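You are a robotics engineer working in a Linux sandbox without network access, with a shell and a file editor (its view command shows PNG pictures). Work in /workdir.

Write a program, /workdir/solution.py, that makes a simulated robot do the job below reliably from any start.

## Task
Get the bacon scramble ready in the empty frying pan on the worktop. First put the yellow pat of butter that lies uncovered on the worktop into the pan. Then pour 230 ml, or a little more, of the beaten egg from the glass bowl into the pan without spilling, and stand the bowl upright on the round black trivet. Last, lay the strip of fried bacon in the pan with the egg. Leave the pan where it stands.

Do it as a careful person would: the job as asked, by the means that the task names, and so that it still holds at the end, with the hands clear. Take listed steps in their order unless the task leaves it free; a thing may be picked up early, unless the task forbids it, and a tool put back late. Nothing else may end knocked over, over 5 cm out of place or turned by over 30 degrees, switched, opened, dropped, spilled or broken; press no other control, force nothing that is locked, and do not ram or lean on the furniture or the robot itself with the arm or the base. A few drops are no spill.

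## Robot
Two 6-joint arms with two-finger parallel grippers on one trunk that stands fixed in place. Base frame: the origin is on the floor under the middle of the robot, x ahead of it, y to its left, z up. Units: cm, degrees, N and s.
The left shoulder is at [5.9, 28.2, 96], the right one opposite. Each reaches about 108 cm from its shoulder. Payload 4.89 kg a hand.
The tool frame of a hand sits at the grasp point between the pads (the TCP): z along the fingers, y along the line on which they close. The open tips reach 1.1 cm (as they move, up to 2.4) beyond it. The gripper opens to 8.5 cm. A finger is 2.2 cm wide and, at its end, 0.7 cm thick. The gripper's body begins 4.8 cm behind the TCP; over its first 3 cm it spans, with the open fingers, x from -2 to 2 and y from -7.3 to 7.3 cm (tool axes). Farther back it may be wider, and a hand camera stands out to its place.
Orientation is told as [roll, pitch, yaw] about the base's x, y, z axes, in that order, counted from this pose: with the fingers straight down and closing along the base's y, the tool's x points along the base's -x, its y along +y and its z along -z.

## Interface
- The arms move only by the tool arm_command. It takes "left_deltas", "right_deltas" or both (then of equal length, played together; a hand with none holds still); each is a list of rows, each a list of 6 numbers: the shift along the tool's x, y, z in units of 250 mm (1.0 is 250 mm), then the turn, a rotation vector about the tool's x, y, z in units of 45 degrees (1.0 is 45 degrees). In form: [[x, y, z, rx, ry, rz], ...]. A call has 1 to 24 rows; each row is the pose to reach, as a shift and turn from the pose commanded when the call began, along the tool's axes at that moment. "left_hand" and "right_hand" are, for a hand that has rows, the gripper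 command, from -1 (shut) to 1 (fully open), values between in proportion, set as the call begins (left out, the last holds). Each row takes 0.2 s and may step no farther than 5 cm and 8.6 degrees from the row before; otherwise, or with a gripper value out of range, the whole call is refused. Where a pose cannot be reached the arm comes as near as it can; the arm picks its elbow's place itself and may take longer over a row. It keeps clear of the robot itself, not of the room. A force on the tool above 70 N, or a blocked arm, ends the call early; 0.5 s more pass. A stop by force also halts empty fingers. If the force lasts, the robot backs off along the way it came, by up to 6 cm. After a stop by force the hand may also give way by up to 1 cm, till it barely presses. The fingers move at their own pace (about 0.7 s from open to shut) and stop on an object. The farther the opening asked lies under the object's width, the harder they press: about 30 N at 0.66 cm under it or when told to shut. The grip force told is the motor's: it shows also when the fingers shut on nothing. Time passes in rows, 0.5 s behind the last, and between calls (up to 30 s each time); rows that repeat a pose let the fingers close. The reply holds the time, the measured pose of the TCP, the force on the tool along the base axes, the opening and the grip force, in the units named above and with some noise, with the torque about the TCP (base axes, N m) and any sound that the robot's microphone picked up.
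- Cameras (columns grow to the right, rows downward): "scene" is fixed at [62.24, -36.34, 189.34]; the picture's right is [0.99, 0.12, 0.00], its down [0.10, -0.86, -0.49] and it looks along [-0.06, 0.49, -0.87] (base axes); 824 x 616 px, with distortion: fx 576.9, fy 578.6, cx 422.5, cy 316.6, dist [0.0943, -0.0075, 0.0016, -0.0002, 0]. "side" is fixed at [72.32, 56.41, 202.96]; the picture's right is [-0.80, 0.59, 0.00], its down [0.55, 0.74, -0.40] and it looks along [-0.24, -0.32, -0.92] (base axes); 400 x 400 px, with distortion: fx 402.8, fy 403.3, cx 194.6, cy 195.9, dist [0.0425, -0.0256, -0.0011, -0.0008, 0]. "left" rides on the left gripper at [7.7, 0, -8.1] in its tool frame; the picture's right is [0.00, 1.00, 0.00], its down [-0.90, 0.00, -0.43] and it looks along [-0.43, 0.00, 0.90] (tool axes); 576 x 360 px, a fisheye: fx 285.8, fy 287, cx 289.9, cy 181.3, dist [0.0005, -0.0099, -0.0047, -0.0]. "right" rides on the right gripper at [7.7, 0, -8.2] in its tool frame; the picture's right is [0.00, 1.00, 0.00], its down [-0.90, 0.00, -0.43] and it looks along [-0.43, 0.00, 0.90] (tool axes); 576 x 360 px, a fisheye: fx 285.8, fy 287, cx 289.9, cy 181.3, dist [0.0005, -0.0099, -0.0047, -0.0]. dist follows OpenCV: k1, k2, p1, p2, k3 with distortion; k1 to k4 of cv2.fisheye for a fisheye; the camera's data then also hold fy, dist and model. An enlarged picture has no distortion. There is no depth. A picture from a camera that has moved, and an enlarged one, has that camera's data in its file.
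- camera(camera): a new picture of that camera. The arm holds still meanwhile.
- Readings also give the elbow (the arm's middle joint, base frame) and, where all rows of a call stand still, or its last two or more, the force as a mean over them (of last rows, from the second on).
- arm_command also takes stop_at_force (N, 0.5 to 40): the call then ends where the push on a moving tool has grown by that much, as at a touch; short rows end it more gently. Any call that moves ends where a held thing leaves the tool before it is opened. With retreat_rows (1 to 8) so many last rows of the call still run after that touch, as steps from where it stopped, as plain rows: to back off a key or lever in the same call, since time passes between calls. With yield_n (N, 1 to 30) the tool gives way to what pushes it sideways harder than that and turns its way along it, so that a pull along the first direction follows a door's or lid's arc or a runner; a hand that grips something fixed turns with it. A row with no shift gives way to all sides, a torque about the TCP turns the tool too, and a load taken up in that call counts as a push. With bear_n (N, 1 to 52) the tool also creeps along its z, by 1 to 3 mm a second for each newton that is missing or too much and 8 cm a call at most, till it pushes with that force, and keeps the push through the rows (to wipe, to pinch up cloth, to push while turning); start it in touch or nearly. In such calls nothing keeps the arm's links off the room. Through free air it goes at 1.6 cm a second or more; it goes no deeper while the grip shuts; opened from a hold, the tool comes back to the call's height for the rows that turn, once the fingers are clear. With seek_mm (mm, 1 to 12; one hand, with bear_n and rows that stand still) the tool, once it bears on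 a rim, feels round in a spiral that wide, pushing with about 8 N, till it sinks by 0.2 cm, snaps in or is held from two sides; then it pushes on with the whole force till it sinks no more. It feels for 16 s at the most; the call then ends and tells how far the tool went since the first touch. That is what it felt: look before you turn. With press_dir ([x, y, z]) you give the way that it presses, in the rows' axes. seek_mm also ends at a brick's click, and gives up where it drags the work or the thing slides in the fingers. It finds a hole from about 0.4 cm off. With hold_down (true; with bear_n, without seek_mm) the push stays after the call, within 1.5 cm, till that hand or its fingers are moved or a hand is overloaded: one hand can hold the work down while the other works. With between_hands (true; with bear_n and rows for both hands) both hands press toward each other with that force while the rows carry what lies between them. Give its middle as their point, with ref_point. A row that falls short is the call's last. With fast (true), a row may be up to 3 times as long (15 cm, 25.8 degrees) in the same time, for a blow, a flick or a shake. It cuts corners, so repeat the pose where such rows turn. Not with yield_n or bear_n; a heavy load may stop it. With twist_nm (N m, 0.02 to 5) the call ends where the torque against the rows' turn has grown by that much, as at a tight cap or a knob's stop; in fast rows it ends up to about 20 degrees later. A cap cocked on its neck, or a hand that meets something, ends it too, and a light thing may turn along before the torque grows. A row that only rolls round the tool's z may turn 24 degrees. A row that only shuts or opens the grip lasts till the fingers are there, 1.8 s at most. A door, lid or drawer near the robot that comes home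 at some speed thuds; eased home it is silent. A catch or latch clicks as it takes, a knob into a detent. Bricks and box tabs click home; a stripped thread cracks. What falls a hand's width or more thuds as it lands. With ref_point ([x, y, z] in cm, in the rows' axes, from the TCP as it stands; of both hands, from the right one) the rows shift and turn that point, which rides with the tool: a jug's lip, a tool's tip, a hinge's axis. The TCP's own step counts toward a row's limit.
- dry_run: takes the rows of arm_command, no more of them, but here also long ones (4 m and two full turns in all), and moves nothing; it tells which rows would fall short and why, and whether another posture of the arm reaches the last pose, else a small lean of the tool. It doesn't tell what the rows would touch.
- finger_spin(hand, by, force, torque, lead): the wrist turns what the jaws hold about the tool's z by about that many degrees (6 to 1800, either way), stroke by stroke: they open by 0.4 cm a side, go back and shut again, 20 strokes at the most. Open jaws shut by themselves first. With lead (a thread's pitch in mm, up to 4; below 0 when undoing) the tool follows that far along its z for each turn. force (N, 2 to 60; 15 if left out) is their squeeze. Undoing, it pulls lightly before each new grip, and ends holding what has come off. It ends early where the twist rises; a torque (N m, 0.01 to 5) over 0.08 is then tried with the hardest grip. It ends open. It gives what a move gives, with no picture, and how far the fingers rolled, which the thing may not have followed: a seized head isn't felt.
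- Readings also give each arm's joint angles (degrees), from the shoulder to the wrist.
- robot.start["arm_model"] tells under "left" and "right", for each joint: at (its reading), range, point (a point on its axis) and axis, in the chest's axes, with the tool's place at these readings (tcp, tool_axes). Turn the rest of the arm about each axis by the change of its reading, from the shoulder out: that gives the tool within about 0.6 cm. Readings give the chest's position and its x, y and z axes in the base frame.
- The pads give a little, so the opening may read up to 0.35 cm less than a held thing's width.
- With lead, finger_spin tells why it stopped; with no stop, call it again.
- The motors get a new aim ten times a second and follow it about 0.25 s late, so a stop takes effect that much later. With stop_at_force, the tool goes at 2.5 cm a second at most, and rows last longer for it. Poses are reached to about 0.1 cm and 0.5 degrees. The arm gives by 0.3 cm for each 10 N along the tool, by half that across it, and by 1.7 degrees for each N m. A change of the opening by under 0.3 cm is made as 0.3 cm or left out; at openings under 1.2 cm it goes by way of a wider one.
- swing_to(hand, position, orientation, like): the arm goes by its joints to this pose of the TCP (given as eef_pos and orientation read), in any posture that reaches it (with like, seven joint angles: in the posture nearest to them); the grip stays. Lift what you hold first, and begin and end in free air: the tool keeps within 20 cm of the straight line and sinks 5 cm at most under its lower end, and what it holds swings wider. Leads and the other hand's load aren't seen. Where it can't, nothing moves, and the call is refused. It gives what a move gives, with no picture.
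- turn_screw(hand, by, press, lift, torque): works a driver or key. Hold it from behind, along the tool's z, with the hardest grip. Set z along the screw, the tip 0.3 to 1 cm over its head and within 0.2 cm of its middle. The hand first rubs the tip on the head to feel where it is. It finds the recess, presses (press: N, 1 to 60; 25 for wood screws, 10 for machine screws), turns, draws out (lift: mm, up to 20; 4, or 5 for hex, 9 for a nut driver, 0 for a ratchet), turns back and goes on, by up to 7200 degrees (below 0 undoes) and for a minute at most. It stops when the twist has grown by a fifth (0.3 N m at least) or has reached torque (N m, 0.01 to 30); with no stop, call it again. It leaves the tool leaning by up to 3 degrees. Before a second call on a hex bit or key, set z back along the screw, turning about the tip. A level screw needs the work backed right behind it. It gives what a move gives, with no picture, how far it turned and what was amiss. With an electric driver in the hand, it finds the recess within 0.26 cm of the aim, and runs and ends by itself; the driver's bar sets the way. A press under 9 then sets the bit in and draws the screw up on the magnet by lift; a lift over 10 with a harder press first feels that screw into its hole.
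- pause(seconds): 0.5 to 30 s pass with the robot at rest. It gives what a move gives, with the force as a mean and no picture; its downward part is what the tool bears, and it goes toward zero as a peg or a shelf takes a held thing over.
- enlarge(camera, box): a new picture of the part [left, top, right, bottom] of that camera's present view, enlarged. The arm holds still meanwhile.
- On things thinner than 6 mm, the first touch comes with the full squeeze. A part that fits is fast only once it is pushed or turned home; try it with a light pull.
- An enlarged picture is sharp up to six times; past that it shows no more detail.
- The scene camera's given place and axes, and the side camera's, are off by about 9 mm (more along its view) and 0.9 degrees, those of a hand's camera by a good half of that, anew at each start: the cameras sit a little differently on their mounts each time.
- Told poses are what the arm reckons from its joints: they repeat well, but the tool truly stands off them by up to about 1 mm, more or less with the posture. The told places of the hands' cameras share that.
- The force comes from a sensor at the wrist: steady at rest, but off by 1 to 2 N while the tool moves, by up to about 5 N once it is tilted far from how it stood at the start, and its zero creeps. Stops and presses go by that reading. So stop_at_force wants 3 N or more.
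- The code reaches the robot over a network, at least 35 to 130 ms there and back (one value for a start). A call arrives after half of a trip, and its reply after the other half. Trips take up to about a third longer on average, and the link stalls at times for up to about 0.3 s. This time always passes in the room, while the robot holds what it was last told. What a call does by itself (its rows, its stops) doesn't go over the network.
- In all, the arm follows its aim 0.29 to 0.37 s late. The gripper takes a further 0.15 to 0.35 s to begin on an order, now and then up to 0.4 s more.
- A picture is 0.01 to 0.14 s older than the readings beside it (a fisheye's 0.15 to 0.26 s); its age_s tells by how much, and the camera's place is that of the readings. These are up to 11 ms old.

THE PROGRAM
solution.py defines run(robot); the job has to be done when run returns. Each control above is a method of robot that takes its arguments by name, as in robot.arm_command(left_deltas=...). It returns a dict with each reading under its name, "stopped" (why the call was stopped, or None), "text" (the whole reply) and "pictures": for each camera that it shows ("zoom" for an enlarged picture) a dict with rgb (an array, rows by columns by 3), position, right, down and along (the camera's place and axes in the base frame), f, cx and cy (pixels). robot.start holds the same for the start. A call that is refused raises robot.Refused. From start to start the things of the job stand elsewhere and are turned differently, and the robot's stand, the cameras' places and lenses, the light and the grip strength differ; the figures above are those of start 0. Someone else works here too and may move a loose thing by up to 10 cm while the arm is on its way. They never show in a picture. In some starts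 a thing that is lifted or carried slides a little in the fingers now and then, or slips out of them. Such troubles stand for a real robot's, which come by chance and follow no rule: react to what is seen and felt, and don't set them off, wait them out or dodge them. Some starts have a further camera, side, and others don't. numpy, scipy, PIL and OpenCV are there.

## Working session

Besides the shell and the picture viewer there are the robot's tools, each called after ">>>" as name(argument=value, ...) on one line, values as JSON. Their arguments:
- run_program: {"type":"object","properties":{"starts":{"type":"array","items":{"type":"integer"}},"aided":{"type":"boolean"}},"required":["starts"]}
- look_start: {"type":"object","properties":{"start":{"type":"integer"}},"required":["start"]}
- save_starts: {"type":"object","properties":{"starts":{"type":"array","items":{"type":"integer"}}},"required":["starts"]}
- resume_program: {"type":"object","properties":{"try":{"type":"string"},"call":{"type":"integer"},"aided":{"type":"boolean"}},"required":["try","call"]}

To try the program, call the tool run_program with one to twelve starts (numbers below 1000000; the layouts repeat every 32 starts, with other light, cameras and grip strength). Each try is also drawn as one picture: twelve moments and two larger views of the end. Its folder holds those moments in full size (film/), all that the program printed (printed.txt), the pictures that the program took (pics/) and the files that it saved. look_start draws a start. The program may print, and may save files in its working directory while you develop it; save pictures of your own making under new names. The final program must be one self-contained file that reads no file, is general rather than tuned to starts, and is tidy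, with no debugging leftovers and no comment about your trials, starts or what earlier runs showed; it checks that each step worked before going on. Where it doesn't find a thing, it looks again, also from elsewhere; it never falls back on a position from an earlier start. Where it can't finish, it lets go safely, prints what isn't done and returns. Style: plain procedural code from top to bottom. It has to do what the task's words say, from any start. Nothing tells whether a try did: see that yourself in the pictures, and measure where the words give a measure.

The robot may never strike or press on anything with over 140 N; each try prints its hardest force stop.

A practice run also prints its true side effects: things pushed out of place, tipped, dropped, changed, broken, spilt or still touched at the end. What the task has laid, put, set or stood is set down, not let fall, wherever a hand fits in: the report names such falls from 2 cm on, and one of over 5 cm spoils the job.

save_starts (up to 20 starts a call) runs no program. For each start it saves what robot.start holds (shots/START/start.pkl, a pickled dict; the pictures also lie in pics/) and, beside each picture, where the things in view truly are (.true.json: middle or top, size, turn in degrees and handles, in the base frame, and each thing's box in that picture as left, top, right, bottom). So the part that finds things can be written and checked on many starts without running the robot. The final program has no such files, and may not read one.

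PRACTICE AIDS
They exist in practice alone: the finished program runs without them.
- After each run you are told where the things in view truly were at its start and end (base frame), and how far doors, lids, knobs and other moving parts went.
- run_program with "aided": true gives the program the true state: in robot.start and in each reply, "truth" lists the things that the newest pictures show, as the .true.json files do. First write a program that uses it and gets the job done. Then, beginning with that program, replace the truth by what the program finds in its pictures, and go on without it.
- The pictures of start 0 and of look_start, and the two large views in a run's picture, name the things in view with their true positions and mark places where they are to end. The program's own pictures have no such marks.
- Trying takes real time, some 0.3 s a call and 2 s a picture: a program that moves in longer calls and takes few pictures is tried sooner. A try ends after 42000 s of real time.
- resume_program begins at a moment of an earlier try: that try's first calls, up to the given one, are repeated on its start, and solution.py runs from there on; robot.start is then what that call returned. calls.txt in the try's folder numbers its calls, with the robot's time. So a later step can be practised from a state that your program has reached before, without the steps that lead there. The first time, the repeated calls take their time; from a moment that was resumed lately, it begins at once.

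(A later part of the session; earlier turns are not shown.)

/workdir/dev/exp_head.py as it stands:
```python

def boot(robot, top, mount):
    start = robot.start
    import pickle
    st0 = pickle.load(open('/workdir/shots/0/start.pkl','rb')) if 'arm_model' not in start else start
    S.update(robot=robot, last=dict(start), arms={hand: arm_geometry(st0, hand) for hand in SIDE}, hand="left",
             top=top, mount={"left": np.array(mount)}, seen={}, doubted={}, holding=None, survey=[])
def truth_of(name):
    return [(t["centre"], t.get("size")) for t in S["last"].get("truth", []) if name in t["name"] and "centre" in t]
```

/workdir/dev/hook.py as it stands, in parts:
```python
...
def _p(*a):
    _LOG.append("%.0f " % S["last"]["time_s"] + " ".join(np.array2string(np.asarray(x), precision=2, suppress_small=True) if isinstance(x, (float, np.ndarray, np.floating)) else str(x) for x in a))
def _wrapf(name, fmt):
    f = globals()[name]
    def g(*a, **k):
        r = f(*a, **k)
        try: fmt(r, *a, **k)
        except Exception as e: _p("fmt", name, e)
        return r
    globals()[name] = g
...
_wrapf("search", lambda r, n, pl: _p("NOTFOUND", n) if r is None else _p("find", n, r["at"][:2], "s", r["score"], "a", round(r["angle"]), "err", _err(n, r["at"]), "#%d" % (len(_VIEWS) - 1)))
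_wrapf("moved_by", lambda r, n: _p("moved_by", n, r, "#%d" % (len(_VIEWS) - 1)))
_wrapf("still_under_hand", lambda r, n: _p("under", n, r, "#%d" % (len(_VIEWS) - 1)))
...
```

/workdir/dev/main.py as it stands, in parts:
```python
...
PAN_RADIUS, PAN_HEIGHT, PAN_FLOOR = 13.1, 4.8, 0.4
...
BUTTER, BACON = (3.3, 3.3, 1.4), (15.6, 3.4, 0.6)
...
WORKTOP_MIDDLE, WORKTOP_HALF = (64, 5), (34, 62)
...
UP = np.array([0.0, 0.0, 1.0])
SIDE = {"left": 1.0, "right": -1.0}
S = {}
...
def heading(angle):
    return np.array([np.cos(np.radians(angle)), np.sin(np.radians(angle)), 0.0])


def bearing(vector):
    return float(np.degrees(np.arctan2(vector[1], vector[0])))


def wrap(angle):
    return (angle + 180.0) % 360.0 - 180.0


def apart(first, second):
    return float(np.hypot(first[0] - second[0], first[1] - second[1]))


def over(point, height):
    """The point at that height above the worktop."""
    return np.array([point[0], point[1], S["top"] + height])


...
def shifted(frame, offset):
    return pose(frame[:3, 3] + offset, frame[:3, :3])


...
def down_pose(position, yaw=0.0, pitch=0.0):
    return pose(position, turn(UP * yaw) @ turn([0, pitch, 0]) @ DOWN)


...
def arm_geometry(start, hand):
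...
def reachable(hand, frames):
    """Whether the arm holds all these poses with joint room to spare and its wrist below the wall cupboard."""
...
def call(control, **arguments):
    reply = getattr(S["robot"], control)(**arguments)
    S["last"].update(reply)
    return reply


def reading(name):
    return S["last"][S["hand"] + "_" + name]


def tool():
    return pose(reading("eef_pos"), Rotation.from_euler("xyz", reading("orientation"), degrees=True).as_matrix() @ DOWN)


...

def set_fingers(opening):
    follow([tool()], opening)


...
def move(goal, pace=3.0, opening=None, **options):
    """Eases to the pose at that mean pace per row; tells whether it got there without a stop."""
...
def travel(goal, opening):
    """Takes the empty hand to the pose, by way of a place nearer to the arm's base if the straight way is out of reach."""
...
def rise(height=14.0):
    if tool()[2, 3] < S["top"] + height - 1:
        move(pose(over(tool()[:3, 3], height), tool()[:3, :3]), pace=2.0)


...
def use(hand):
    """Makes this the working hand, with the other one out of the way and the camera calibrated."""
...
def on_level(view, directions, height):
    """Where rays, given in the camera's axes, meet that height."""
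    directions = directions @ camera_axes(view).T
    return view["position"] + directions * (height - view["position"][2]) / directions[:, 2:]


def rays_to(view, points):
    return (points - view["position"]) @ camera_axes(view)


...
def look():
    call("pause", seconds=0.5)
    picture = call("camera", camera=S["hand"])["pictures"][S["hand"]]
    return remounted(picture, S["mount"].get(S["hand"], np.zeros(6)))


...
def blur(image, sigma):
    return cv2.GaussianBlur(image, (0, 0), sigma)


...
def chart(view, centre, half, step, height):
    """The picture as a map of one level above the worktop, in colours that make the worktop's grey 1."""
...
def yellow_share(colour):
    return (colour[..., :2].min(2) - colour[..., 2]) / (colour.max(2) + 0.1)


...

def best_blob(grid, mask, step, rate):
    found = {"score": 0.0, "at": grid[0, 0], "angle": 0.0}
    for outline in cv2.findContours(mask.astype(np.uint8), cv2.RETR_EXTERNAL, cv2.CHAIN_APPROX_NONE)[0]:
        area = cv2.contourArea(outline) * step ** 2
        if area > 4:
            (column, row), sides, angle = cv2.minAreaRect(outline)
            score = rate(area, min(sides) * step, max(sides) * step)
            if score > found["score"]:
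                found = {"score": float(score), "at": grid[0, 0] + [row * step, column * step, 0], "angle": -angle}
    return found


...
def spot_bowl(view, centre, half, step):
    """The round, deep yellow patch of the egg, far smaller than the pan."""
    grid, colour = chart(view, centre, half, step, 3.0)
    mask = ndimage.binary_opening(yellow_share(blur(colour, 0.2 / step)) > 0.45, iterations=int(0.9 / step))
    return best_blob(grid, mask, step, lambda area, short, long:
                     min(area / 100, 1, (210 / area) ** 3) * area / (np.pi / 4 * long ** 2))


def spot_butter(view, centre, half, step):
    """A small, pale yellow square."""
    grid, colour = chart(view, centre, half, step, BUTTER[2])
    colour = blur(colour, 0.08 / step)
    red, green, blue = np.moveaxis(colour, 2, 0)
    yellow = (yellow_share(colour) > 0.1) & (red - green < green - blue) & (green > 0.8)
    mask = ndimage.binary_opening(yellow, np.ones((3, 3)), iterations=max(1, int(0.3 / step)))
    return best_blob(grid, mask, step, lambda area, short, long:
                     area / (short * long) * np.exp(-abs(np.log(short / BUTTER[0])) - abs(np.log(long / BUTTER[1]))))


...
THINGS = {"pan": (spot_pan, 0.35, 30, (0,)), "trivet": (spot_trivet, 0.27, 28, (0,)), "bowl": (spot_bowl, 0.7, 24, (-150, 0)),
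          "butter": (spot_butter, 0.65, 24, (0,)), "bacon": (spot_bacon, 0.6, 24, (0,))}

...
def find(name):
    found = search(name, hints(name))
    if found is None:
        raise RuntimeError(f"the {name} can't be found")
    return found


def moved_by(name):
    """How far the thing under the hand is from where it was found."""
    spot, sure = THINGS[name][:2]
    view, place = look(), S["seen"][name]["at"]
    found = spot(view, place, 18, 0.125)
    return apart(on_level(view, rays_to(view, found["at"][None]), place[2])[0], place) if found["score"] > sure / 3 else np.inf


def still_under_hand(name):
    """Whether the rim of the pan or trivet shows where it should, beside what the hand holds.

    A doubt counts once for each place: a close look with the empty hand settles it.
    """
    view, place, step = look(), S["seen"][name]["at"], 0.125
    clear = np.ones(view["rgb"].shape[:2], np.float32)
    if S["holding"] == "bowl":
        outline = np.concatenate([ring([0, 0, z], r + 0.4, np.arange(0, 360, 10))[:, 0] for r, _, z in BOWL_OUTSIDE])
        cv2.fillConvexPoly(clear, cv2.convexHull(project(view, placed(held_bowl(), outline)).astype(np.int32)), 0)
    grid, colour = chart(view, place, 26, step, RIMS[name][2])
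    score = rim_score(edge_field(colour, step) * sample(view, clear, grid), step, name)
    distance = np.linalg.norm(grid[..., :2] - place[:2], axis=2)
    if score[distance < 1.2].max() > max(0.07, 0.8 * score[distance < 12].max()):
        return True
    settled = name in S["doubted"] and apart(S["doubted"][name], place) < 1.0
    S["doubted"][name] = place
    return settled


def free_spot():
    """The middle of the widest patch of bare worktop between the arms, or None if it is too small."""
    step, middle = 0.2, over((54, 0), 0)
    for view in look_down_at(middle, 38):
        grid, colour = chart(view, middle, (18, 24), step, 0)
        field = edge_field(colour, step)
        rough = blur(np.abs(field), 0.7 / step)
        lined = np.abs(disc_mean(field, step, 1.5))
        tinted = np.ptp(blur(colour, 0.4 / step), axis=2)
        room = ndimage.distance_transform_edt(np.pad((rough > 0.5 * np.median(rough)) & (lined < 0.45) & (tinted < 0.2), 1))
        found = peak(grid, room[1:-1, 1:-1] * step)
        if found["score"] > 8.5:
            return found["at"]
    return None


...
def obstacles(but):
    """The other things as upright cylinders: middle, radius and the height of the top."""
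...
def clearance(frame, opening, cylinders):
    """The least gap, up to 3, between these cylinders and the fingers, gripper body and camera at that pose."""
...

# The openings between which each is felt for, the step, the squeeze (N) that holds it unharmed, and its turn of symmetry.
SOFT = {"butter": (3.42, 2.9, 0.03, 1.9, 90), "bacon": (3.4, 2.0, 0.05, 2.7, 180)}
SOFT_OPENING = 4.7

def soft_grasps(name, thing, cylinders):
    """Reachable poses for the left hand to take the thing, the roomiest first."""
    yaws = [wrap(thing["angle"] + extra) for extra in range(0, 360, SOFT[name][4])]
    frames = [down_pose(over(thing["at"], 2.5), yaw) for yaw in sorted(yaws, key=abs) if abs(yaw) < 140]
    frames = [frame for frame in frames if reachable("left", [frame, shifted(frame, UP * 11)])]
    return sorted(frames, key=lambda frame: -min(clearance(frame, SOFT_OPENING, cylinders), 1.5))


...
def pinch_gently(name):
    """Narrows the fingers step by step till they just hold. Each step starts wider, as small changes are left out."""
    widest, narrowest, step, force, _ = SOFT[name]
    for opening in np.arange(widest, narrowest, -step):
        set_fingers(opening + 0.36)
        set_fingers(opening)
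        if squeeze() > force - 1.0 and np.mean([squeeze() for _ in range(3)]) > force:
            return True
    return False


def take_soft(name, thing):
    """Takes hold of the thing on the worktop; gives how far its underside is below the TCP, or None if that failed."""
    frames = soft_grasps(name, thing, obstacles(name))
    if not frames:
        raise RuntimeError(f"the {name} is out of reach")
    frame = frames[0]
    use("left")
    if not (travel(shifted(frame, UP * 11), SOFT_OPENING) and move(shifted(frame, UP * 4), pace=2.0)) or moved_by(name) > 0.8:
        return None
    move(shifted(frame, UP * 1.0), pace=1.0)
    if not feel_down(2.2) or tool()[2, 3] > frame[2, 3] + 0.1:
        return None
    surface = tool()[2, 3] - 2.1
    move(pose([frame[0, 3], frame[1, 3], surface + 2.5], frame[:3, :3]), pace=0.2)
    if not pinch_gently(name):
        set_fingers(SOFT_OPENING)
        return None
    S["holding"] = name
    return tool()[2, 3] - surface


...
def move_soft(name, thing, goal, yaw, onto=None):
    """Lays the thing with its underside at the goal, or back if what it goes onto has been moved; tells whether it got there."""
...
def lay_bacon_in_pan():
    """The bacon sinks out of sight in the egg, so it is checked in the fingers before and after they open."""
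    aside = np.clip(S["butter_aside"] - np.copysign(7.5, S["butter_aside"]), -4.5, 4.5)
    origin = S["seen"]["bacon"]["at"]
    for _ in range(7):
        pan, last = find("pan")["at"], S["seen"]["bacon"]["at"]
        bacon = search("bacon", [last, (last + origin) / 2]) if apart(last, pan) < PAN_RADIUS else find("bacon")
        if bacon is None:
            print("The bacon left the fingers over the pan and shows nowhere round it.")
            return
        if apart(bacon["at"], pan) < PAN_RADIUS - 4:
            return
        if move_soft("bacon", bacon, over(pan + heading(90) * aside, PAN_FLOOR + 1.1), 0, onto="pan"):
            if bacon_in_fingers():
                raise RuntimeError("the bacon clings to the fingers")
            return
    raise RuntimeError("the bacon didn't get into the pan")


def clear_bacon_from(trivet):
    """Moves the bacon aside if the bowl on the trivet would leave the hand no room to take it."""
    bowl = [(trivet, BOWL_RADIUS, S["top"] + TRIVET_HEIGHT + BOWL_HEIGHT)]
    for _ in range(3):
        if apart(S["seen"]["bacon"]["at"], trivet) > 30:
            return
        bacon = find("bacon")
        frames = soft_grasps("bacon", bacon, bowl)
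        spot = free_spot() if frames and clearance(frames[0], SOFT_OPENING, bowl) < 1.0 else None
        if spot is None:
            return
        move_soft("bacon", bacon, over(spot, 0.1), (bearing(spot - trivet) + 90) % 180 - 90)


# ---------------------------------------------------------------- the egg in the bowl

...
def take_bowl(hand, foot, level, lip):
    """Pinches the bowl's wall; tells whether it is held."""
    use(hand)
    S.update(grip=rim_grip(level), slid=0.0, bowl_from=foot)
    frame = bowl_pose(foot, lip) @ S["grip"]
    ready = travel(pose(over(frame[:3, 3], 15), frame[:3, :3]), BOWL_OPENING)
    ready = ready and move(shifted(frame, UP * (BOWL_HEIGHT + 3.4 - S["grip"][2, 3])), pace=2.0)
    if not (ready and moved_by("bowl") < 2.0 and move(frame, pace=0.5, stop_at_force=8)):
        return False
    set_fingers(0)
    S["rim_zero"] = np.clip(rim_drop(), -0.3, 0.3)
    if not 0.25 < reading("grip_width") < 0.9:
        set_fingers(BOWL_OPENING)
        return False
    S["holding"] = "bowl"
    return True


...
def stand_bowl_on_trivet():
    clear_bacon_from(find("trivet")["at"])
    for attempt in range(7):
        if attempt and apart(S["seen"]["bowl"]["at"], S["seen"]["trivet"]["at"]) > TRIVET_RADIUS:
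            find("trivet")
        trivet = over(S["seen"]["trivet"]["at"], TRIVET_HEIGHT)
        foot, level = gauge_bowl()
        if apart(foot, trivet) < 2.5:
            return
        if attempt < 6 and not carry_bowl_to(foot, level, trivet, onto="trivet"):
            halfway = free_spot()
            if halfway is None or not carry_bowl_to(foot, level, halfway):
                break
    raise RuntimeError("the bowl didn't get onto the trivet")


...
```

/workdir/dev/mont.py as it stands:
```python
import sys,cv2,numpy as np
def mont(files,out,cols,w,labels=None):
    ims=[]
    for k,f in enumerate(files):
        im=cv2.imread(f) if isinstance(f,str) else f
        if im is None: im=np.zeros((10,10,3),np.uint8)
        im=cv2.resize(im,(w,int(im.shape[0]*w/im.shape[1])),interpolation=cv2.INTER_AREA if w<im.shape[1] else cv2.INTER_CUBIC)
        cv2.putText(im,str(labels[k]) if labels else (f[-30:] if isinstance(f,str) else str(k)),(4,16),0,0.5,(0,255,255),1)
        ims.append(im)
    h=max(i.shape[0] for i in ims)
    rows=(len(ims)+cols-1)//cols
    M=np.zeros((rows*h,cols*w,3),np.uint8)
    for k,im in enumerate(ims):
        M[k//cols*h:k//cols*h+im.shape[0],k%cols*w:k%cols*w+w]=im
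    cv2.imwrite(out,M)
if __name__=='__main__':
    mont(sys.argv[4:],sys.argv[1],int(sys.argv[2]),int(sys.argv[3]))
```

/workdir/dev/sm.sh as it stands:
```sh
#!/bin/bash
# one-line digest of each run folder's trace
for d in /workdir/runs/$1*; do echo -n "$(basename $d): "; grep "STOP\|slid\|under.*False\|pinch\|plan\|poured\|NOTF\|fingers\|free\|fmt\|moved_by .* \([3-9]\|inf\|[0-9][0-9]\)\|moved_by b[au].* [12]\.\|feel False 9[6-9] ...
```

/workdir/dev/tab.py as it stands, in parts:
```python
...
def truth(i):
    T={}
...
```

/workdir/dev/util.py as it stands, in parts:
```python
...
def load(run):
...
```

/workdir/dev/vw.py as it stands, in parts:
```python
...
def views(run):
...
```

```bash
cd /workdir; cat > /tmp/ed.py <<'E'
import re
p='/workdir/dev/main.py'; s=open(p).read()
def rep(a,b,n=1):
    global s
    assert s.count(a)==n,(s.count(a),a)
    s=s.replace(a,b)
def between(a,b,new):
    global s
    i=s.index(a); j=s.index(b,i)
    s=s[:i]+new+s[j:]
rep('''def best_blob(grid, mask, step, rate):
    found = {"score": 0.0, "at": grid[0, 0], "angle": 0.0}''','''def best_blob(grid, mask, step, rate):
    """The best rated patch; its angle is that of its shorter side."""
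    found = {"score": 0.0, "at": grid[0, 0], "angle": 0.0}''')
rep('''                found = {"score": float(score), "at": grid[0, 0] + [row * step, column * step, 0], "angle": -angle}''',
'''                found = {"score": float(score), "at": grid[0, 0] + [row * step, column * step, 0],
                         "angle": 90 * (sides[0] < sides[1]) - angle, "square": min(sides) > 0.75 * max(sides)}''')
rep('''    """A small, pale yellow square."""''','''    """A small, pale yellow square; once it has been handled, it may also stand on its edge."""''')
rep('''    return best_blob(grid, mask, step, lambda area, short, long:
                     area / (short * long) * np.exp(-abs(np.log(short / BUTTER[0])) - abs(np.log(long / BUTTER[1]))))''',
'''    widths = np.array([BUTTER[0], BUTTER[2] + 0.3, BUTTER[2] + 1.0] if "butter" in S["seen"] else [BUTTER[0]])
    return best_blob(grid, mask, step, lambda area, short, long:
                     area / (short * long) * np.exp(-np.abs(np.log(short / widths)).min() - abs(np.log(long / BUTTER[1]))))''')
between('def moved_by(name):','    view, place, step = look()','''def doubted_before(name):
    """A doubt counts once for each place, as a close look from above has settled it by the second time."""
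    place, earlier = S["seen"][name]["at"], S["doubted"].get(name)
    S["doubted"][name] = place
    return earlier is not None and apart(earlier, place) < 0.6


def still_there(name, leeway):
    """Whether the thing that the hand is about to take shows where it was found."""
    spot, sure = THINGS[name][:2]
    view, place = look(), S["seen"][name]["at"]
    found = spot(view, place, 18, 0.125)
    shift = apart(on_level(view, rays_to(view, found["at"][None]), place[2])[0], place)
    return (found["score"] > sure / 3 and shift < leeway) or doubted_before(name)


def still_under_hand(name):
    """Whether the rim of the pan or trivet shows where it should, beside what the hand holds."""
''')
between('    if score[distance < 1.2].max()','def free_spot','''    return score[distance < 1.2].max() > max(0.07, 0.8 * score[distance < 12].max()) or doubted_before(name)


''')
rep('moved_by("bowl") < 2.0','still_there("bowl", 1.8)')
rep('''# The openings between which each is felt for, the step, the squeeze (N) that holds it unharmed, and its turn of symmetry.
SOFT = {"butter": (3.42, 2.9, 0.03, 1.9, 90), "bacon": (3.4, 2.0, 0.05, 2.7, 180)}''','''# The openings between which each is felt for, the step, and the squeeze (N) that holds it unharmed.
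SOFT = {"butter": (3.42, 2.9, 0.03, 1.9), "bacon": (3.4, 2.0, 0.05, 2.7)}''')
rep('step, force, _ = SOFT','step, force = SOFT')
rep('def soft_grasps(name, thing, cylinders):','def soft_grasps(thing, cylinders):')
rep('range(0, 360, SOFT[name][4])','range(0, 360, 90 if thing.get("square") else 180)')
rep('soft_grasps("bacon", bacon, bowl)','soft_grasps(bacon, bowl)')
between('def take_soft(','    move(shifted(frame, UP * 1.0)','''def drag_away(thing, neighbour, distance):
    """Draws a thing away from its neighbour, with the shut fingertips leaning lightly on its top."""
    away = heading(bearing(thing["at"] - neighbour[0]))
    touch = thing["at"] + away * np.clip(neighbour[1] + 0.8 - apart(thing["at"], neighbour[0]), 0.2, 1.1)
    for aside in (0, 20, -20, 40, -40):
        frame = down_pose(touch, wrap(bearing(away) + aside), 35)
        frame = shifted(frame, frame[:3, :3] @ [1.1, 0, -2.4])
        back = shifted(frame, -9 * frame[:3, 2])
        if reachable("left", [frame, shifted(back, UP * 5), shifted(frame, away * distance)]):
            if travel(shifted(back, UP * 5), 0) and move(back, pace=1.5):
                touched = not move(shifted(frame, UP * 0.5), pace=0.3, stop_at_force=3)
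                touched = touched or not move(shifted(frame, -UP * 0.4), pace=0.04, stop_at_force=3)
                if touched:
                    move(shifted(tool(), away * distance), pace=0.4, bear_n=3, press_dir=(-UP @ frame[:3, :3]).tolist())
                move(shifted(tool(), -4 * frame[:3, 2]), pace=0.4)
            rise()
            return


def take_soft(name, thing):
    """Takes hold of the thing on the worktop; gives how far its underside is below the TCP, or None if that failed."""
    cylinders = obstacles(name)
    frames = soft_grasps(thing, cylinders)
    if not frames:
        raise RuntimeError(f"the {name} is out of reach")
    frame = frames[0]
    use("left")
    room, nearest = min((clearance(frame, SOFT_OPENING, [cylinder]), index) for index, cylinder in enumerate(cylinders))
    if room < 0.2:
        drag_away(thing, cylinders[nearest], 2.5 - room)
        return None
    if not (travel(shifted(frame, UP * 11), SOFT_OPENING) and move(shifted(frame, UP * 4), pace=2.0) and still_there(name, 0.8)):
        return None
''')
rep('''    set_fingers(opening)
    S["holding"] = None
    rise()''','''    """Opens and rises, slowly at first, so that what clings to a finger comes off at no height."""
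    set_fingers(opening)
    S["holding"] = None
    move(shifted(tool(), UP * 3.0), pace=0.4)
    rise()''')
open(p,'w').write(s)
h=open('/workdir/dev/hook.py').read()
h=h.replace('''_wrapf("moved_by", lambda r, n: _p("moved_by", n, r, "#%d" % (len(_VIEWS) - 1)))''','''_wrapf("still_there", lambda r, n, l: _p("there", n, r, "#%d" % (len(_VIEWS) - 1)))
_wrapf("doubted_before", lambda r, n: _p("DOUBT", n, r, "#%d" % (len(_VIEWS) - 1)))
_wrapf("drag_away", lambda r, t, n, d: _p("DRAG", t["at"], d))''')
open('/workdir/dev/hook.py','w').write(h)
E
python /tmp/ed.py; sed -i 's/grep "STOP\\|/grep "STOP\\|DOUBT\\|DRAG\\|/' dev/sm.sh
cat > /tmp/a.py <<'E'
import sys,glob,os,pickle; sys.path.insert(0,'/workdir/dev')
from main import *
from vw import views
from tab import truth
V=views('011_start2'); S.update(top=V[0][6],seen={'butter':0})
for i in (8,9,12,13,14): print(i,spot_butter(V[i][0],V[i][5]['butter'],24,0.125))
st=pickle.load(open('/workdir/shots/3/start.pkl','rb'))
S.update(arms={h:arm_geometry(st,h) for h in SIDE},top=91.0)
o=[]
for i in range(32):
    T=truth(i); P=lambda n,k='centre':np.array(T[n][k],float)
    S['seen']={'pan':{'at':P('pan_top','top')},'trivet':{'at':P('trivet_top','top')},'bowl':{'at':P('glass mixing bowl')},'bacon':{'at':P('strip of fried bacon'),'angle':T['strip of fried bacon']['yaw']},'butter':{'at':P('pat of butter'),'angle':0,'square':True}}
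    c=lambda n:clearance(soft_grasps(S['seen'][n],obstacles(n))[0],4.7,obstacles(n))
    a=c('butter'); del S['seen']['butter']; b=c('bacon'); S['seen']['bowl']={'at':P('trivet_top','top')}; d=c('bacon')
    if min(a,b,d)<1.5: o.append('%d: %.1f %.1f %.1f;'%(i,a,b,d))
print(*o)
E
python /tmp/a.py
cat > /tmp/e.py <<'E'
def run(robot):
    boot(robot, 90.92, [-0.07,0.26,0.26,0.22,-0.61,0.02])
    S["seen"].update(pan={"at":over((63.3,37.9),4.8)}, bacon={"at":over((59,25),0.6),"angle":0}, trivet={"at":over((52.3,-18.6),1.8)}, bowl={"at":over((52.3,-18.6),3)})
    S["butter_aside"]=4.5
    global follow
    f0=follow
    def follow(fr, opening=None, **k):
        r=f0(fr,opening,**k)
        if k: print(list(k), r, np.round(tool()[:3,3],2), reading("wrist_force"), str(S["last"]["stopped"])[:50])
        return r
    find("pan")
    for i in range(2):
        b=find("bacon"); print(b, truth_of("bacon"))
        if i==0: print(take_soft("bacon", b))
E
cat dev/main.py dev/exp_head.py /tmp/e.py > solution.py
```

```text
Traceback (most recent call last):
  File "/tmp/a.py", line 6, in <module>
    for i in (8,9,12,13,14): print(i,spot_butter(V[i][0],V[i][5]['butter'],24,0.125))
                                                         ~~~~~~~^^^^^^^^^^
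KeyError: 'butter'
```

>>> resume_program(try="011_start0", call=301, aided=true)

```text
start 0: the program ran to its end; ended at 500 s after 19 calls; force stops 0; side effects: none; picture: runs/013_start0/film.png
truly, at the start (base frame, cm): pat of butter middle [58.0, 0.0, 91.7]; pan top [63.3, 37.9, 91.4], turned 121.0 degrees; glass mixing bowl middle [78.0, 10.0, 94.8], turned -90.0 degrees; frying pan middle [58.4, 46.1, 95.2], turned 121.0 degrees; trivet top [52.3, -18.6, 92.8], turned 87.0 degrees; strip of fried bacon middle [51.6, 8.8, 91.3], turned -47.0 degrees; trivet middle [52.3, -18.6, 91.9], turned 87.0 degrees
truly, at the end (base frame, cm): pat of butter middle [63.3, 43.5, 92.1]; pan top [63.3, 37.9, 91.4], turned 121.0 degrees; glass mixing bowl middle [52.4, -18.9, 96.6], turned -92.0 degrees; frying pan middle [58.4, 46.1, 95.2], turned 121.0 degrees; trivet top [52.3, -18.6, 92.8], turned 87.0 degrees; strip of fried bacon middle [58.4, 22.7, 91.3], turned -15.0 degrees; top drawer middle [74.1, 40.0, 77.6], slid to 0.0 (shut 0.0, open 63.0); toaster browning dial middle [86.7, 48.5, 94.8], turned to 100.0 degrees (shut 0.0, open 250.0); whisk middle [80.0, -4.9, 93.0], turned 159.0 degrees; egg carton lid middle [106.5, 23.0, 96.9], turned to -0.0 degrees (shut 0.0, open 150.0); toaster lever middle [97.6, 51.5, 103.6], slid to -0.0 (shut 0.0, open 7.6); egg carton middle [106.5, 23.0, 92.7], turned -90.0 degrees
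truly, parts that move: toaster browning dial turns from 0 (shut) to 250 (open) degrees: 100 at the start, 100 to 100 on the way, 100 at the end; top drawer slides from 0 (shut) to 630 (open) mm: 0 at the start, 0 to 0 on the way, 0 at the end; egg carton lid turns from 0 (shut) to 150 (open) degrees: -0 at the start, -0 to -0 on the way, -0 at the end; toaster lever slides from 0 (shut) to 76 (open) mm: -0 at the start, -0 to -0 on the way, -0 at the end; second drawer slides from 0 (shut) to 630 (open) mm: 0 at the start, 0 to 0 on the way, 0 at the end; range oven dial turns from 0 (shut) to 260 (open) degrees: 0 at the start, 0 to 0 on the way, 0 at the end
{'score': 0.9254956750851016, 'at': array([58.91004717, 24.09155423, 91.52      ]), 'angle': np.float64(163.77534527688962)} [([58.8, 23.8, 91.3], [15.6, 3.4, 0.6])]
['stop_at_force'] True [57.92 20.9  98.06] [-1.3, 0.6, 1.9] None
['stop_at_force'] True [58.71 23.46 94.58] [-1.4, 0.2, 2.5] None
['stop_at_force'] False [58.72 23.47 93.93] [-0.2, 0.3, 3.4] stopped in row 23 (left hand): the force on the to
['bear_n', 'press_dir'] True [56.89 17.59 93.79] [-1.1, 1.0, 2.0] None
None
{'score': 0.8846613534822176, 'at': array([58.43798595, 22.68084835, 91.52      ]), 'angle': np.float64(164.76185549136397)} [([58.4, 22.7, 91.3], [15.6, 3.4, 0.6])]
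```

```bash
cd /workdir; cat > /tmp/ed.py <<'E'
p='/workdir/dev/main.py'; s=open(p).read()
def rep(a,b,n=1):
    global s
    assert s.count(a)==n,(s.count(a),a)
    s=s.replace(a,b)
rep('''                touched = not move(shifted(frame, UP * 0.5), pace=0.3, stop_at_force=3)
''','''                idle = call("pause", seconds=1.0)["left_wrist_force"][2]
                touched = not move(shifted(frame, UP * 0.5), pace=0.3, stop_at_force=3)
''')
rep('bear_n=3,','bear_n=max(idle + 3, 1),')
open(p,'w').write(s)
E
python /tmp/ed.py; sed -i 's/V\[i\]\[5\]\[.butter.\]/V[i if i>8 else 9][5]["butter"] if i<12 else np.array([51.6,41,92.4])/' /tmp/a.py; python /tmp/a.py | cut -c1-200; cat dev/main.py dev/exp_head.py /tmp/e.py > solution.py
```

```text
8 {'score': 0.7455581406285071, 'at': array([52.96, -5.15, 92.4 ]), 'angle': 5.194427490234375, 'square': True}
9 {'score': 0.6865001609059312, 'at': array([52.68, -5.17, 92.4 ]), 'angle': -84.2894058227539, 'square': True}
12 {'score': 0.6327903723018122, 'at': array([51.5, 41.5, 92.4]), 'angle': 80.53767776489258, 'square': False}
13 {'score': 0.6304395101970717, 'at': array([51.69, 41.19, 92.4 ]), 'angle': 78.69006729125977, 'square': False}
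14 {'score': 0.6828014715212773, 'at': array([51.62, 41.5 , 92.4 ]), 'angle': 79.38034534454346, 'square': False}
5: 2.3 1.4 -1.2;
```

>>> resume_program(try="011_start0", call=301, aided=true)

```text
start 0: the program ran to its end; ended at 503 s after 23 calls; force stops 0; side effects: none; picture: runs/014_start0/film.png
truly, at the start (base frame, cm): pat of butter middle [58.0, 0.0, 91.7]; pan top [63.3, 37.9, 91.4], turned 121.0 degrees; glass mixing bowl middle [78.0, 10.0, 94.8], turned -90.0 degrees; frying pan middle [58.4, 46.1, 95.2], turned 121.0 degrees; trivet top [52.3, -18.6, 92.8], turned 87.0 degrees; strip of fried bacon middle [51.6, 8.8, 91.3], turned -47.0 degrees; trivet middle [52.3, -18.6, 91.9], turned 87.0 degrees
truly, at the end (base frame, cm): pat of butter middle [63.3, 43.5, 92.1]; pan top [63.3, 37.9, 91.4], turned 121.0 degrees; glass mixing bowl middle [52.4, -18.9, 96.6], turned -92.0 degrees; frying pan middle [58.4, 46.1, 95.2], turned 121.0 degrees; trivet top [52.3, -18.6, 92.8], turned 87.0 degrees; strip of fried bacon middle [57.3, 18.7, 91.3], turned -14.0 degrees; whisk middle [80.0, -4.9, 93.0], turned 159.0 degrees; top drawer middle [74.1, 40.0, 77.6], slid to 0.0 (shut 0.0, open 63.0); toaster browning dial middle [86.7, 48.5, 94.8], turned to 100.0 degrees (shut 0.0, open 250.0); trivet middle [52.3, -18.6, 91.9], turned 87.0 degrees
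truly, parts that move: top drawer slides from 0 (shut) to 630 (open) mm: 0 at the start, 0 to 0 on the way, 0 at the end; toaster browning dial turns from 0 (shut) to 250 (open) degrees: 100 at the start, 100 to 100 on the way, 100 at the end; toaster cancel button slides from 0 (shut) to 2 (open) mm: -0 at the start, -0 to -0 on the way, -0 at the end; toaster lever slides from 0 (shut) to 76 (open) mm: -0 at the start, -0 to -0 on the way, -0 at the end; second drawer slides from 0 (shut) to 630 (open) mm: 0 at the start, 0 to 0 on the way, 0 at the end; egg carton lid turns from 0 (shut) to 150 (open) degrees: -0 at the start, -0 to -0 on the way, -0 at the end
{'score': 0.928215519540066, 'at': array([58.90927637, 24.0900412 , 91.52      ]), 'angle': np.float64(163.72970301436789)} [([58.8, 23.8, 91.3], [15.6, 3.4, 0.6])]
['stop_at_force'] True [57.92 20.94 98.03] [-1.5, -0.5, 2.6] None
['stop_at_force'] True [58.69 23.48 94.62] [-1.1, 0.7, 2.2] None
['stop_at_force'] False [58.71 23.46 93.93] [-1.7, 0.3, 3.0] stopped in row 19 (left hand): the force on the to
['bear_n', 'press_dir'] True [56.93 17.67 93.83] [-1.1, 3.2, 6.7] None
None
{'score': 0.9374639475051595, 'at': array([57.26112287, 18.74166614, 91.52      ]), 'angle': np.float64(166.02857736027286)} [([57.3, 18.7, 91.3], [15.6, 3.4, 0.6])]
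```

```bash
cd /workdir; sed -i 's/max(idle + 3, 1)/max(idle + 2.5, 1)/' dev/main.py; cat > /tmp/a.py <<'E'
import sys,glob,os,pickle; sys.path.insert(0,'/workdir/dev')
from main import *
import main
from vw import views
from tab import truth
for d in sorted(glob.glob('/workdir/runs/0*/views.pkl')):
    r=d.split('/')[-2]; V=views(r); n=int(r.split('start')[1]); T=truth(n%32)
    b0=np.array(T['pat of butter']['centre']); pan=np.array(T['pan_top']['top']); o=[]; fal=0
    for i,v in enumerate(V[:40]):
        S.update(top=v[6],seen={'butter':0})
        c=on_level(v[0],np.array([[0,-0.14,1.]]),92.4)[0]
        f=spot_butter(v[0],c,24,0.125)
        true=apart(f['at'],b0)<2 or apart(f['at'],pan)<11
        if true and apart(f['at'],c)<4 and v[1][-1]=='look_from': o.append('%.2f'%f['score'])
        if not true and f['score']>fal: fal=f['score']; w=(i,f['at'][:2].round())
    print(r,*o,'false %.2f'%fal,w if fal>.45 else '')
E
python /tmp/a.py
```

```text
008_start0 0.83 0.86 0.84 0.86 false 0.51 (19, array([71., -0.]))
009_start15 0.77 0.80 0.64 0.79 0.76 0.69 0.73 0.74 0.71 false 0.55 (24, array([72., -0.]))
009_start24 0.71 0.77 0.80 0.77 false 0.55 (31, array([74., -5.]))
009_start29 0.76 0.83 0.77 0.83 false 0.57 (32, array([71., -1.]))
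009_start5 0.85 0.76 false 0.62 (32, array([ 68., -23.]))
010_start1 0.79 0.82 false 0.77 (8, array([63., 61.]))
010_start2 0.77 0.82 false 0.52 (25, array([ 69., -12.]))
010_start3 0.83 0.89 false 0.68 (1, array([ 77., -21.]))
010_start4 0.74 0.86 0.82 false 0.74 (38, array([ 89., -24.]))
010_start7 0.77 0.73 false 0.82 (15, array([ 89., -24.]))
010_start8 0.79 0.85 false 0.62 (5, array([ 74., -41.]))
011_start0 0.82 0.86 0.82 0.78 false 0.48 (27, array([72.,  0.]))
011_start1 0.84 0.75 0.77 0.77 0.74 false 0.53 (30, array([71., -1.]))
011_start2 0.77 0.63 0.67 0.69 0.69 0.67 0.69 0.68 0.63 0.69 0.67 0.65 0.70 0.68 0.66 0.69 0.67 0.64 0.69 0.68 false 0.87 (27, array([ 81., -24.]))
011_start3 0.70 0.83 0.77 false 0.70 (9, array([ 73., -14.]))
011_start7 0.78 0.77 false 0.79 (15, array([ 89., -24.]))
```

```bash
cd /workdir; cat > /tmp/a.py <<'E'
import sys,glob,os,pickle; sys.path.insert(0,'/workdir/dev')
from main import *
import main
from vw import views
from tab import truth
rows=[]
for d in sorted(glob.glob('/workdir/runs/0*/views.pkl')):
    r=d.split('/')[-2]; V=views(r); n=int(r.split('start')[1]); T=truth(n%32)
    b0=np.array(T['pat of butter']['centre']); pan=np.array(T['pan_top']['top'])
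    for i,v in enumerate(V[:34]):
        S.update(top=v[6],seen={'butter':0})
        c=on_level(v[0],np.array([[0,-0.14,1.]]),92.4)[0]
        f=spot_butter(v[0],c,24,0.125)
        true=apart(f['at'],b0)<2 or apart(f['at'],pan)<11
        if f['score']<0.45 or (true and apart(f['at'],c)>8): continue
        g,col=chart(v[0],c,24,0.125,1.4); dd=np.linalg.norm(g[...,:2]-f['at'][:2],axis=2)
        ins=col[dd<0.7].mean(0); rg=(dd>3.0)&(dd<4.2)
        cb=blur(col,0.3/0.125)
        rows.append((true,f['score'],yellow_share(ins),(ins[0]-ins[1])/(ins[1]-ins[2]),ins[1],np.mean((cb[...,:2].mean(2)-cb[...,2])[rg]>0.25*(ins[:2].mean()-ins[2]))))
R=np.array(rows,float); np.set_printoptions(precision=2,suppress=True)
for t in (1,0):
    print(t,(R[:,0]==t).sum()); print(np.percentile(R[R[:,0]==t][:,1:],[0,5,25,50,75,95,100],axis=0).T)
F=R[R[:,0]==0]; print(F[(F[:,5]<0.2)][:,1:])
E
python /tmp/a.py
```

```text
Traceback (most recent call last):
  File "/tmp/a.py", line 19, in <module>
    rows.append((true,f['score'],yellow_share(ins),(ins[0]-ins[1])/(ins[1]-ins[2]),ins[1],np.mean((cb[...,:2].mean(2)-cb[...,2])[rg]>0.25*(ins[:2].mean()-ins[2]))))
                                 ~~~~~~~~~~~~^^^^^
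  File "/workdir/dev/main.py", line 435, in yellow_share
    return (colour[..., :2].min(2) - colour[..., 2]) / (colour.max(2) + 0.1)
            ~~~~~~~~~~~~~~~~~~~^^^
numpy.exceptions.AxisError: axis 2 is out of bounds for array of dimension 1
```

```bash
cd /workdir; sed -i 's/yellow_share(ins)/yellow_share(ins[None,None])[0,0]/' /tmp/a.py; python /tmp/a.py
```

```text
1 116
[[ 0.56  0.67  0.71  0.76  0.8   0.86  0.91]
 [ 0.11  0.17  0.26  0.28  0.29  0.3   0.31]
 [-0.15 -0.    0.08  0.14  0.16  0.18  0.19]
 [ 2.23  2.32  2.56  2.77  2.85  3.14  3.21]
 [ 0.    0.    0.    0.    0.    0.04  0.06]]
0 65
[[0.45 0.45 0.48 0.55 0.65 0.79 0.87]
 [0.11 0.12 0.18 0.23 0.32 0.47 0.61]
 [0.07 0.17 0.21 0.25 0.42 0.83 0.86]
 [0.91 1.   1.41 1.67 1.87 2.03 2.1 ]
 [0.   0.   0.03 0.22 0.41 0.74 0.98]]
[[0.53 0.33 0.21 1.83 0.15]
 [0.45 0.25 0.25 1.57 0.  ]
 [0.48 0.31 0.26 1.57 0.  ]
 [0.55 0.24 0.24 1.53 0.  ]
 [0.52 0.48 0.27 1.08 0.  ]
 [0.57 0.44 0.21 1.41 0.  ]
 [0.56 0.37 0.23 1.63 0.  ]
 [0.45 0.61 0.22 1.78 0.  ]
 [0.62 0.24 0.75 1.58 0.  ]
 [0.72 0.13 0.47 1.   0.09]
 [0.51 0.22 0.29 1.52 0.12]
 [0.53 0.2  0.2  1.72 0.14]
 [0.74 0.13 0.46 1.01 0.08]
 [0.53 0.23 0.3  1.44 0.13]
 [0.52 0.23 0.23 1.82 0.13]
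 [0.48 0.22 0.23 1.76 0.13]
 [0.59 0.45 0.2  1.08 0.  ]
 [0.64 0.21 0.42 1.87 0.03]
 [0.47 0.26 0.19 1.84 0.  ]
 [0.45 0.31 0.2  1.74 0.  ]
 [0.47 0.47 0.17 1.61 0.  ]
 [0.51 0.31 0.26 1.49 0.16]
 [0.45 0.29 0.29 1.4  0.17]
 [0.47 0.36 0.25 1.51 0.12]
 [0.53 0.22 0.26 1.37 0.16]
 [0.59 0.45 0.2  1.08 0.  ]
 [0.64 0.21 0.42 1.87 0.03]
 [0.67 0.43 0.2  0.91 0.17]
 [0.47 0.27 0.19 1.88 0.  ]
 [0.48 0.48 0.16 1.67 0.  ]
 [0.49 0.14 0.16 1.72 0.18]
 [0.5  0.29 0.19 1.72 0.14]]
```

```bash
cd /workdir; cat > /tmp/ed.py <<'E'
p='/workdir/dev/main.py'; s=open(p).read()
def rep(a,b,n=1):
    global s
    assert s.count(a)==n,(s.count(a),a)
    s=s.replace(a,b)
rep('''def best_blob(grid, mask, step, rate):
    """The best rated patch; its angle is that of its shorter side."""''','''def best_blob(grid, mask, step, rate, weight=1.0):
    """The best patch by its rated shape and the weight at its middle; its angle is that of its shorter side."""''')
rep('''            score = rate(area, min(sides) * step, max(sides) * step)''','''            score = rate(area, min(sides) * step, max(sides) * step) * np.broadcast_to(weight, mask.shape)[int(row), int(column)]''')
rep('''    """A small, pale yellow square;''','''    """A small, bright, pale yellow square;''')
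rep('''    return best_blob(grid, mask, step, lambda area, short, long:
                     area / (short * long) * np.exp(-np.abs(np.log(short / widths)).min() - abs(np.log(long / BUTTER[1]))))''',
'''    buttery = np.clip(green - 1.1, 0, 1) * np.clip(1.5 - 2 * (red - green) / np.maximum(green - blue, 0.1), 0, 1)
    return best_blob(grid, mask, step, lambda area, short, long:
                     area / (short * long) * np.exp(-np.abs(np.log(short / widths)).min() - abs(np.log(long / BUTTER[1]))),
                     blur(buttery, 0.25 / step))''')
rep('(spot_butter, 0.65,','(spot_butter, 0.56,')
open(p,'w').write(s)
E
python /tmp/ed.py; sed -i 's/^F=R.*$//; s/if f\[.score.\]<0.45 or/if (f["score"]<0.3 and not true) or/' /tmp/a.py; cat >> /tmp/a.py <<'E'
o=[]
for i in range(40):
    st=pickle.load(open(f'/workdir/shots/{i}/start.pkl','rb')); T=truth(i); b=np.array(T['pat of butter']['centre']); S.update(top=91.,seen={})
    fs=[spot_butter(st['pictures'][c],WORKTOP_MIDDLE,WORKTOP_HALF,0.25) for c in ('scene','left','right')]
    o.append('%d:'%i+'/'.join(('%.2f' if apart(f['at'],b)<4 else 'x%.2f')%f['score'] for f in fs if f['score']>0.25))
print(*o)
E
python /tmp/a.py
```

```text
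1 147
[[ 0.    0.01  0.67  0.74  0.79  0.85  0.91]
 [ 0.11  0.17  0.27  0.29  0.3   0.4   0.48]
 [-0.15  0.01  0.1   0.15  0.18  0.31  0.32]
 [ 1.05  1.28  2.32  2.65  2.84  3.08  3.21]
 [ 0.    0.    0.    0.    0.04  0.62  0.64]]
0 24
[[0.3  0.3  0.32 0.35 0.49 0.54 0.56]
 [0.1  0.11 0.14 0.22 0.31 0.33 0.61]
 [0.07 0.11 0.19 0.21 0.23 0.29 0.45]
 [1.71 1.72 1.82 1.9  2.03 2.17 2.42]
 [0.   0.13 0.15 0.25 0.45 0.95 1.  ]]
0:0.64/0.72/0.66 1:0.69/0.69 2:0.68/0.66 3:0.59/x0.37/0.26 4:0.56/0.57/0.58 5:0.75/0.69/0.59 6:0.60/0.62/0.63 7:0.66/0.82/0.61 8:0.58/0.65/0.67 9:0.59/0.76/0.69 10:0.62/0.62/0.50 11:0.69/0.78/0.63 12:0.59/0.66/0.58 13:0.71/0.70/0.62 14:0.58/0.60/0.76 15:0.56/0.77/0.60 16:0.55/0.57 17:0.65/0.56/0.53 18:0.73/0.70 19:0.67/0.62 20:0.64/0.70/0.49 21:0.61/0.71/0.65 22:0.31/0.53/0.62 23:0.64/0.66/0.62 24:0.56/0.61 25:0.78/0.60/0.58 26:0.65/0.85/0.59 27:0.64/0.64/0.55 28:0.65/0.81/0.49 29:0.61/0.54/0.71 30:0.71 31:0.62/0.65 32:0.66/0.50 33:0.69/0.57 34:0.73/0.72/0.66 35:0.77/0.72/0.63 36:0.58/0.66/0.50 37:0.63/0.74/0.60 38:0.74/0.67/0.60 39:0.62/0.70/0.62
```

```bash
cd /workdir; cat > /tmp/ed.py <<'E'
p='/workdir/dev/main.py'; s=open(p).read()
i=s.index('def clear_bacon_from'); j=s.index('# ---------------------------------------------------------------- the egg in the bowl')
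s=s[:i]+s[j:]
a='''    clear_bacon_from(find("trivet")["at"])
    for attempt in range(7):
        if attempt and apart('''
assert a in s
s=s.replace(a,'''    for attempt in range(7):
        if apart(''')
open(p,'w').write(s)
E
python /tmp/ed.py; sed -n '/^def move_soft/,/^def lay_bacon/p' dev/main.py; cat dev/main.py dev/hook.py > solution.py
```

```text
def move_soft(name, thing, goal, yaw, onto=None):
    """Lays the thing with its underside at the goal, or back if what it goes onto has been moved; tells whether it got there."""
    hang = take_soft(name, thing)
    if hang is None:
        return False
    origin, end = tool(), down_pose(goal + UP * hang, yaw)
    height = height_to_pass(thing["at"], goal, 9.5 if name == "bacon" else 4.5, name) + 1.5 + hang
    lifted, across = (pose(over(frame[:3, 3], height), frame[:3, :3]) for frame in (origin, end))
    arrived = move(lifted, pace=1.0) and move(across, pace=2.0)
    if "left the tool" not in (S["last"]["stopped"] or ""):
        arrived = arrived and (onto is None or still_under_hand(onto))
        if not arrived:
            move(lifted, pace=2.0)
        if move(shifted(end if arrived else origin, UP * 1.0), pace=1.0):
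            feel_down(1.0)
    arrived = arrived and (name != "bacon" or bacon_in_fingers())
    thing["at"] = over(tool()[:3, 3], thing["at"][2] - S["top"])
    let_go(SOFT_OPENING)
    return arrived


def put_butter_in_pan():
    for name in ("bowl", "trivet", "bacon"):
        find(name)
    for attempt in range(8):
        pan, butter = find("pan")["at"], find("butter")
        if apart(butter["at"], pan) < PAN_RADIUS - 2:
            S["butter_aside"] = S["seen"].pop("butter")["at"][1] - pan[1]
            return
        if attempt < 7:
            move_soft("butter", butter, over(pan + heading(90) * 5.5, PAN_FLOOR + 0.1), 0, onto="pan")
    raise RuntimeError("the butter didn't get into the pan")


def lay_bacon_in_pan():
```

```bash
cd /workdir; cat > /tmp/ed.py <<'E'
p='/workdir/dev/main.py'; s=open(p).read()
def rep(a,b,n=1):
    global s
    assert s.count(a)==n,(s.count(a),a)
    s=s.replace(a,b)
rep('''def move_soft(name, thing, goal, yaw, onto=None):
    """Lays the thing with its underside at the goal, or back if what it goes onto has been moved; tells whether it got there."""''','''def lay_in_pan(name, thing, goal):
    """Lays the thing with its underside at the goal, or back if the pan has been moved; tells whether it got there."""''')
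rep('down_pose(goal + UP * hang, yaw)','down_pose(goal + UP * hang)')
rep('''        arrived = arrived and (onto is None or still_under_hand(onto))
        if not arrived:
            move(lifted, pace=2.0)''','''        arrived = arrived and still_under_hand("pan")
        if not arrived:
            move(lifted, pace=2.0)''')
rep('''move_soft("butter", butter, over(pan + heading(90) * 5.5, PAN_FLOOR + 0.1), 0, onto="pan")''','''lay_in_pan("butter", butter, over(pan + heading(90) * 5.0, PAN_FLOOR + 0.1))''')
rep('''move_soft("bacon", bacon, over(pan + heading(90) * aside, PAN_FLOOR + 1.1), 0, onto="pan")''','''lay_in_pan("bacon", bacon, over(pan + heading(90) * aside, PAN_FLOOR + 1.1))''')
open(p,'w').write(s)
E
python /tmp/ed.py; cat dev/main.py dev/hook.py > solution.py; python -c "import solution"
```

```text
(no output)
```

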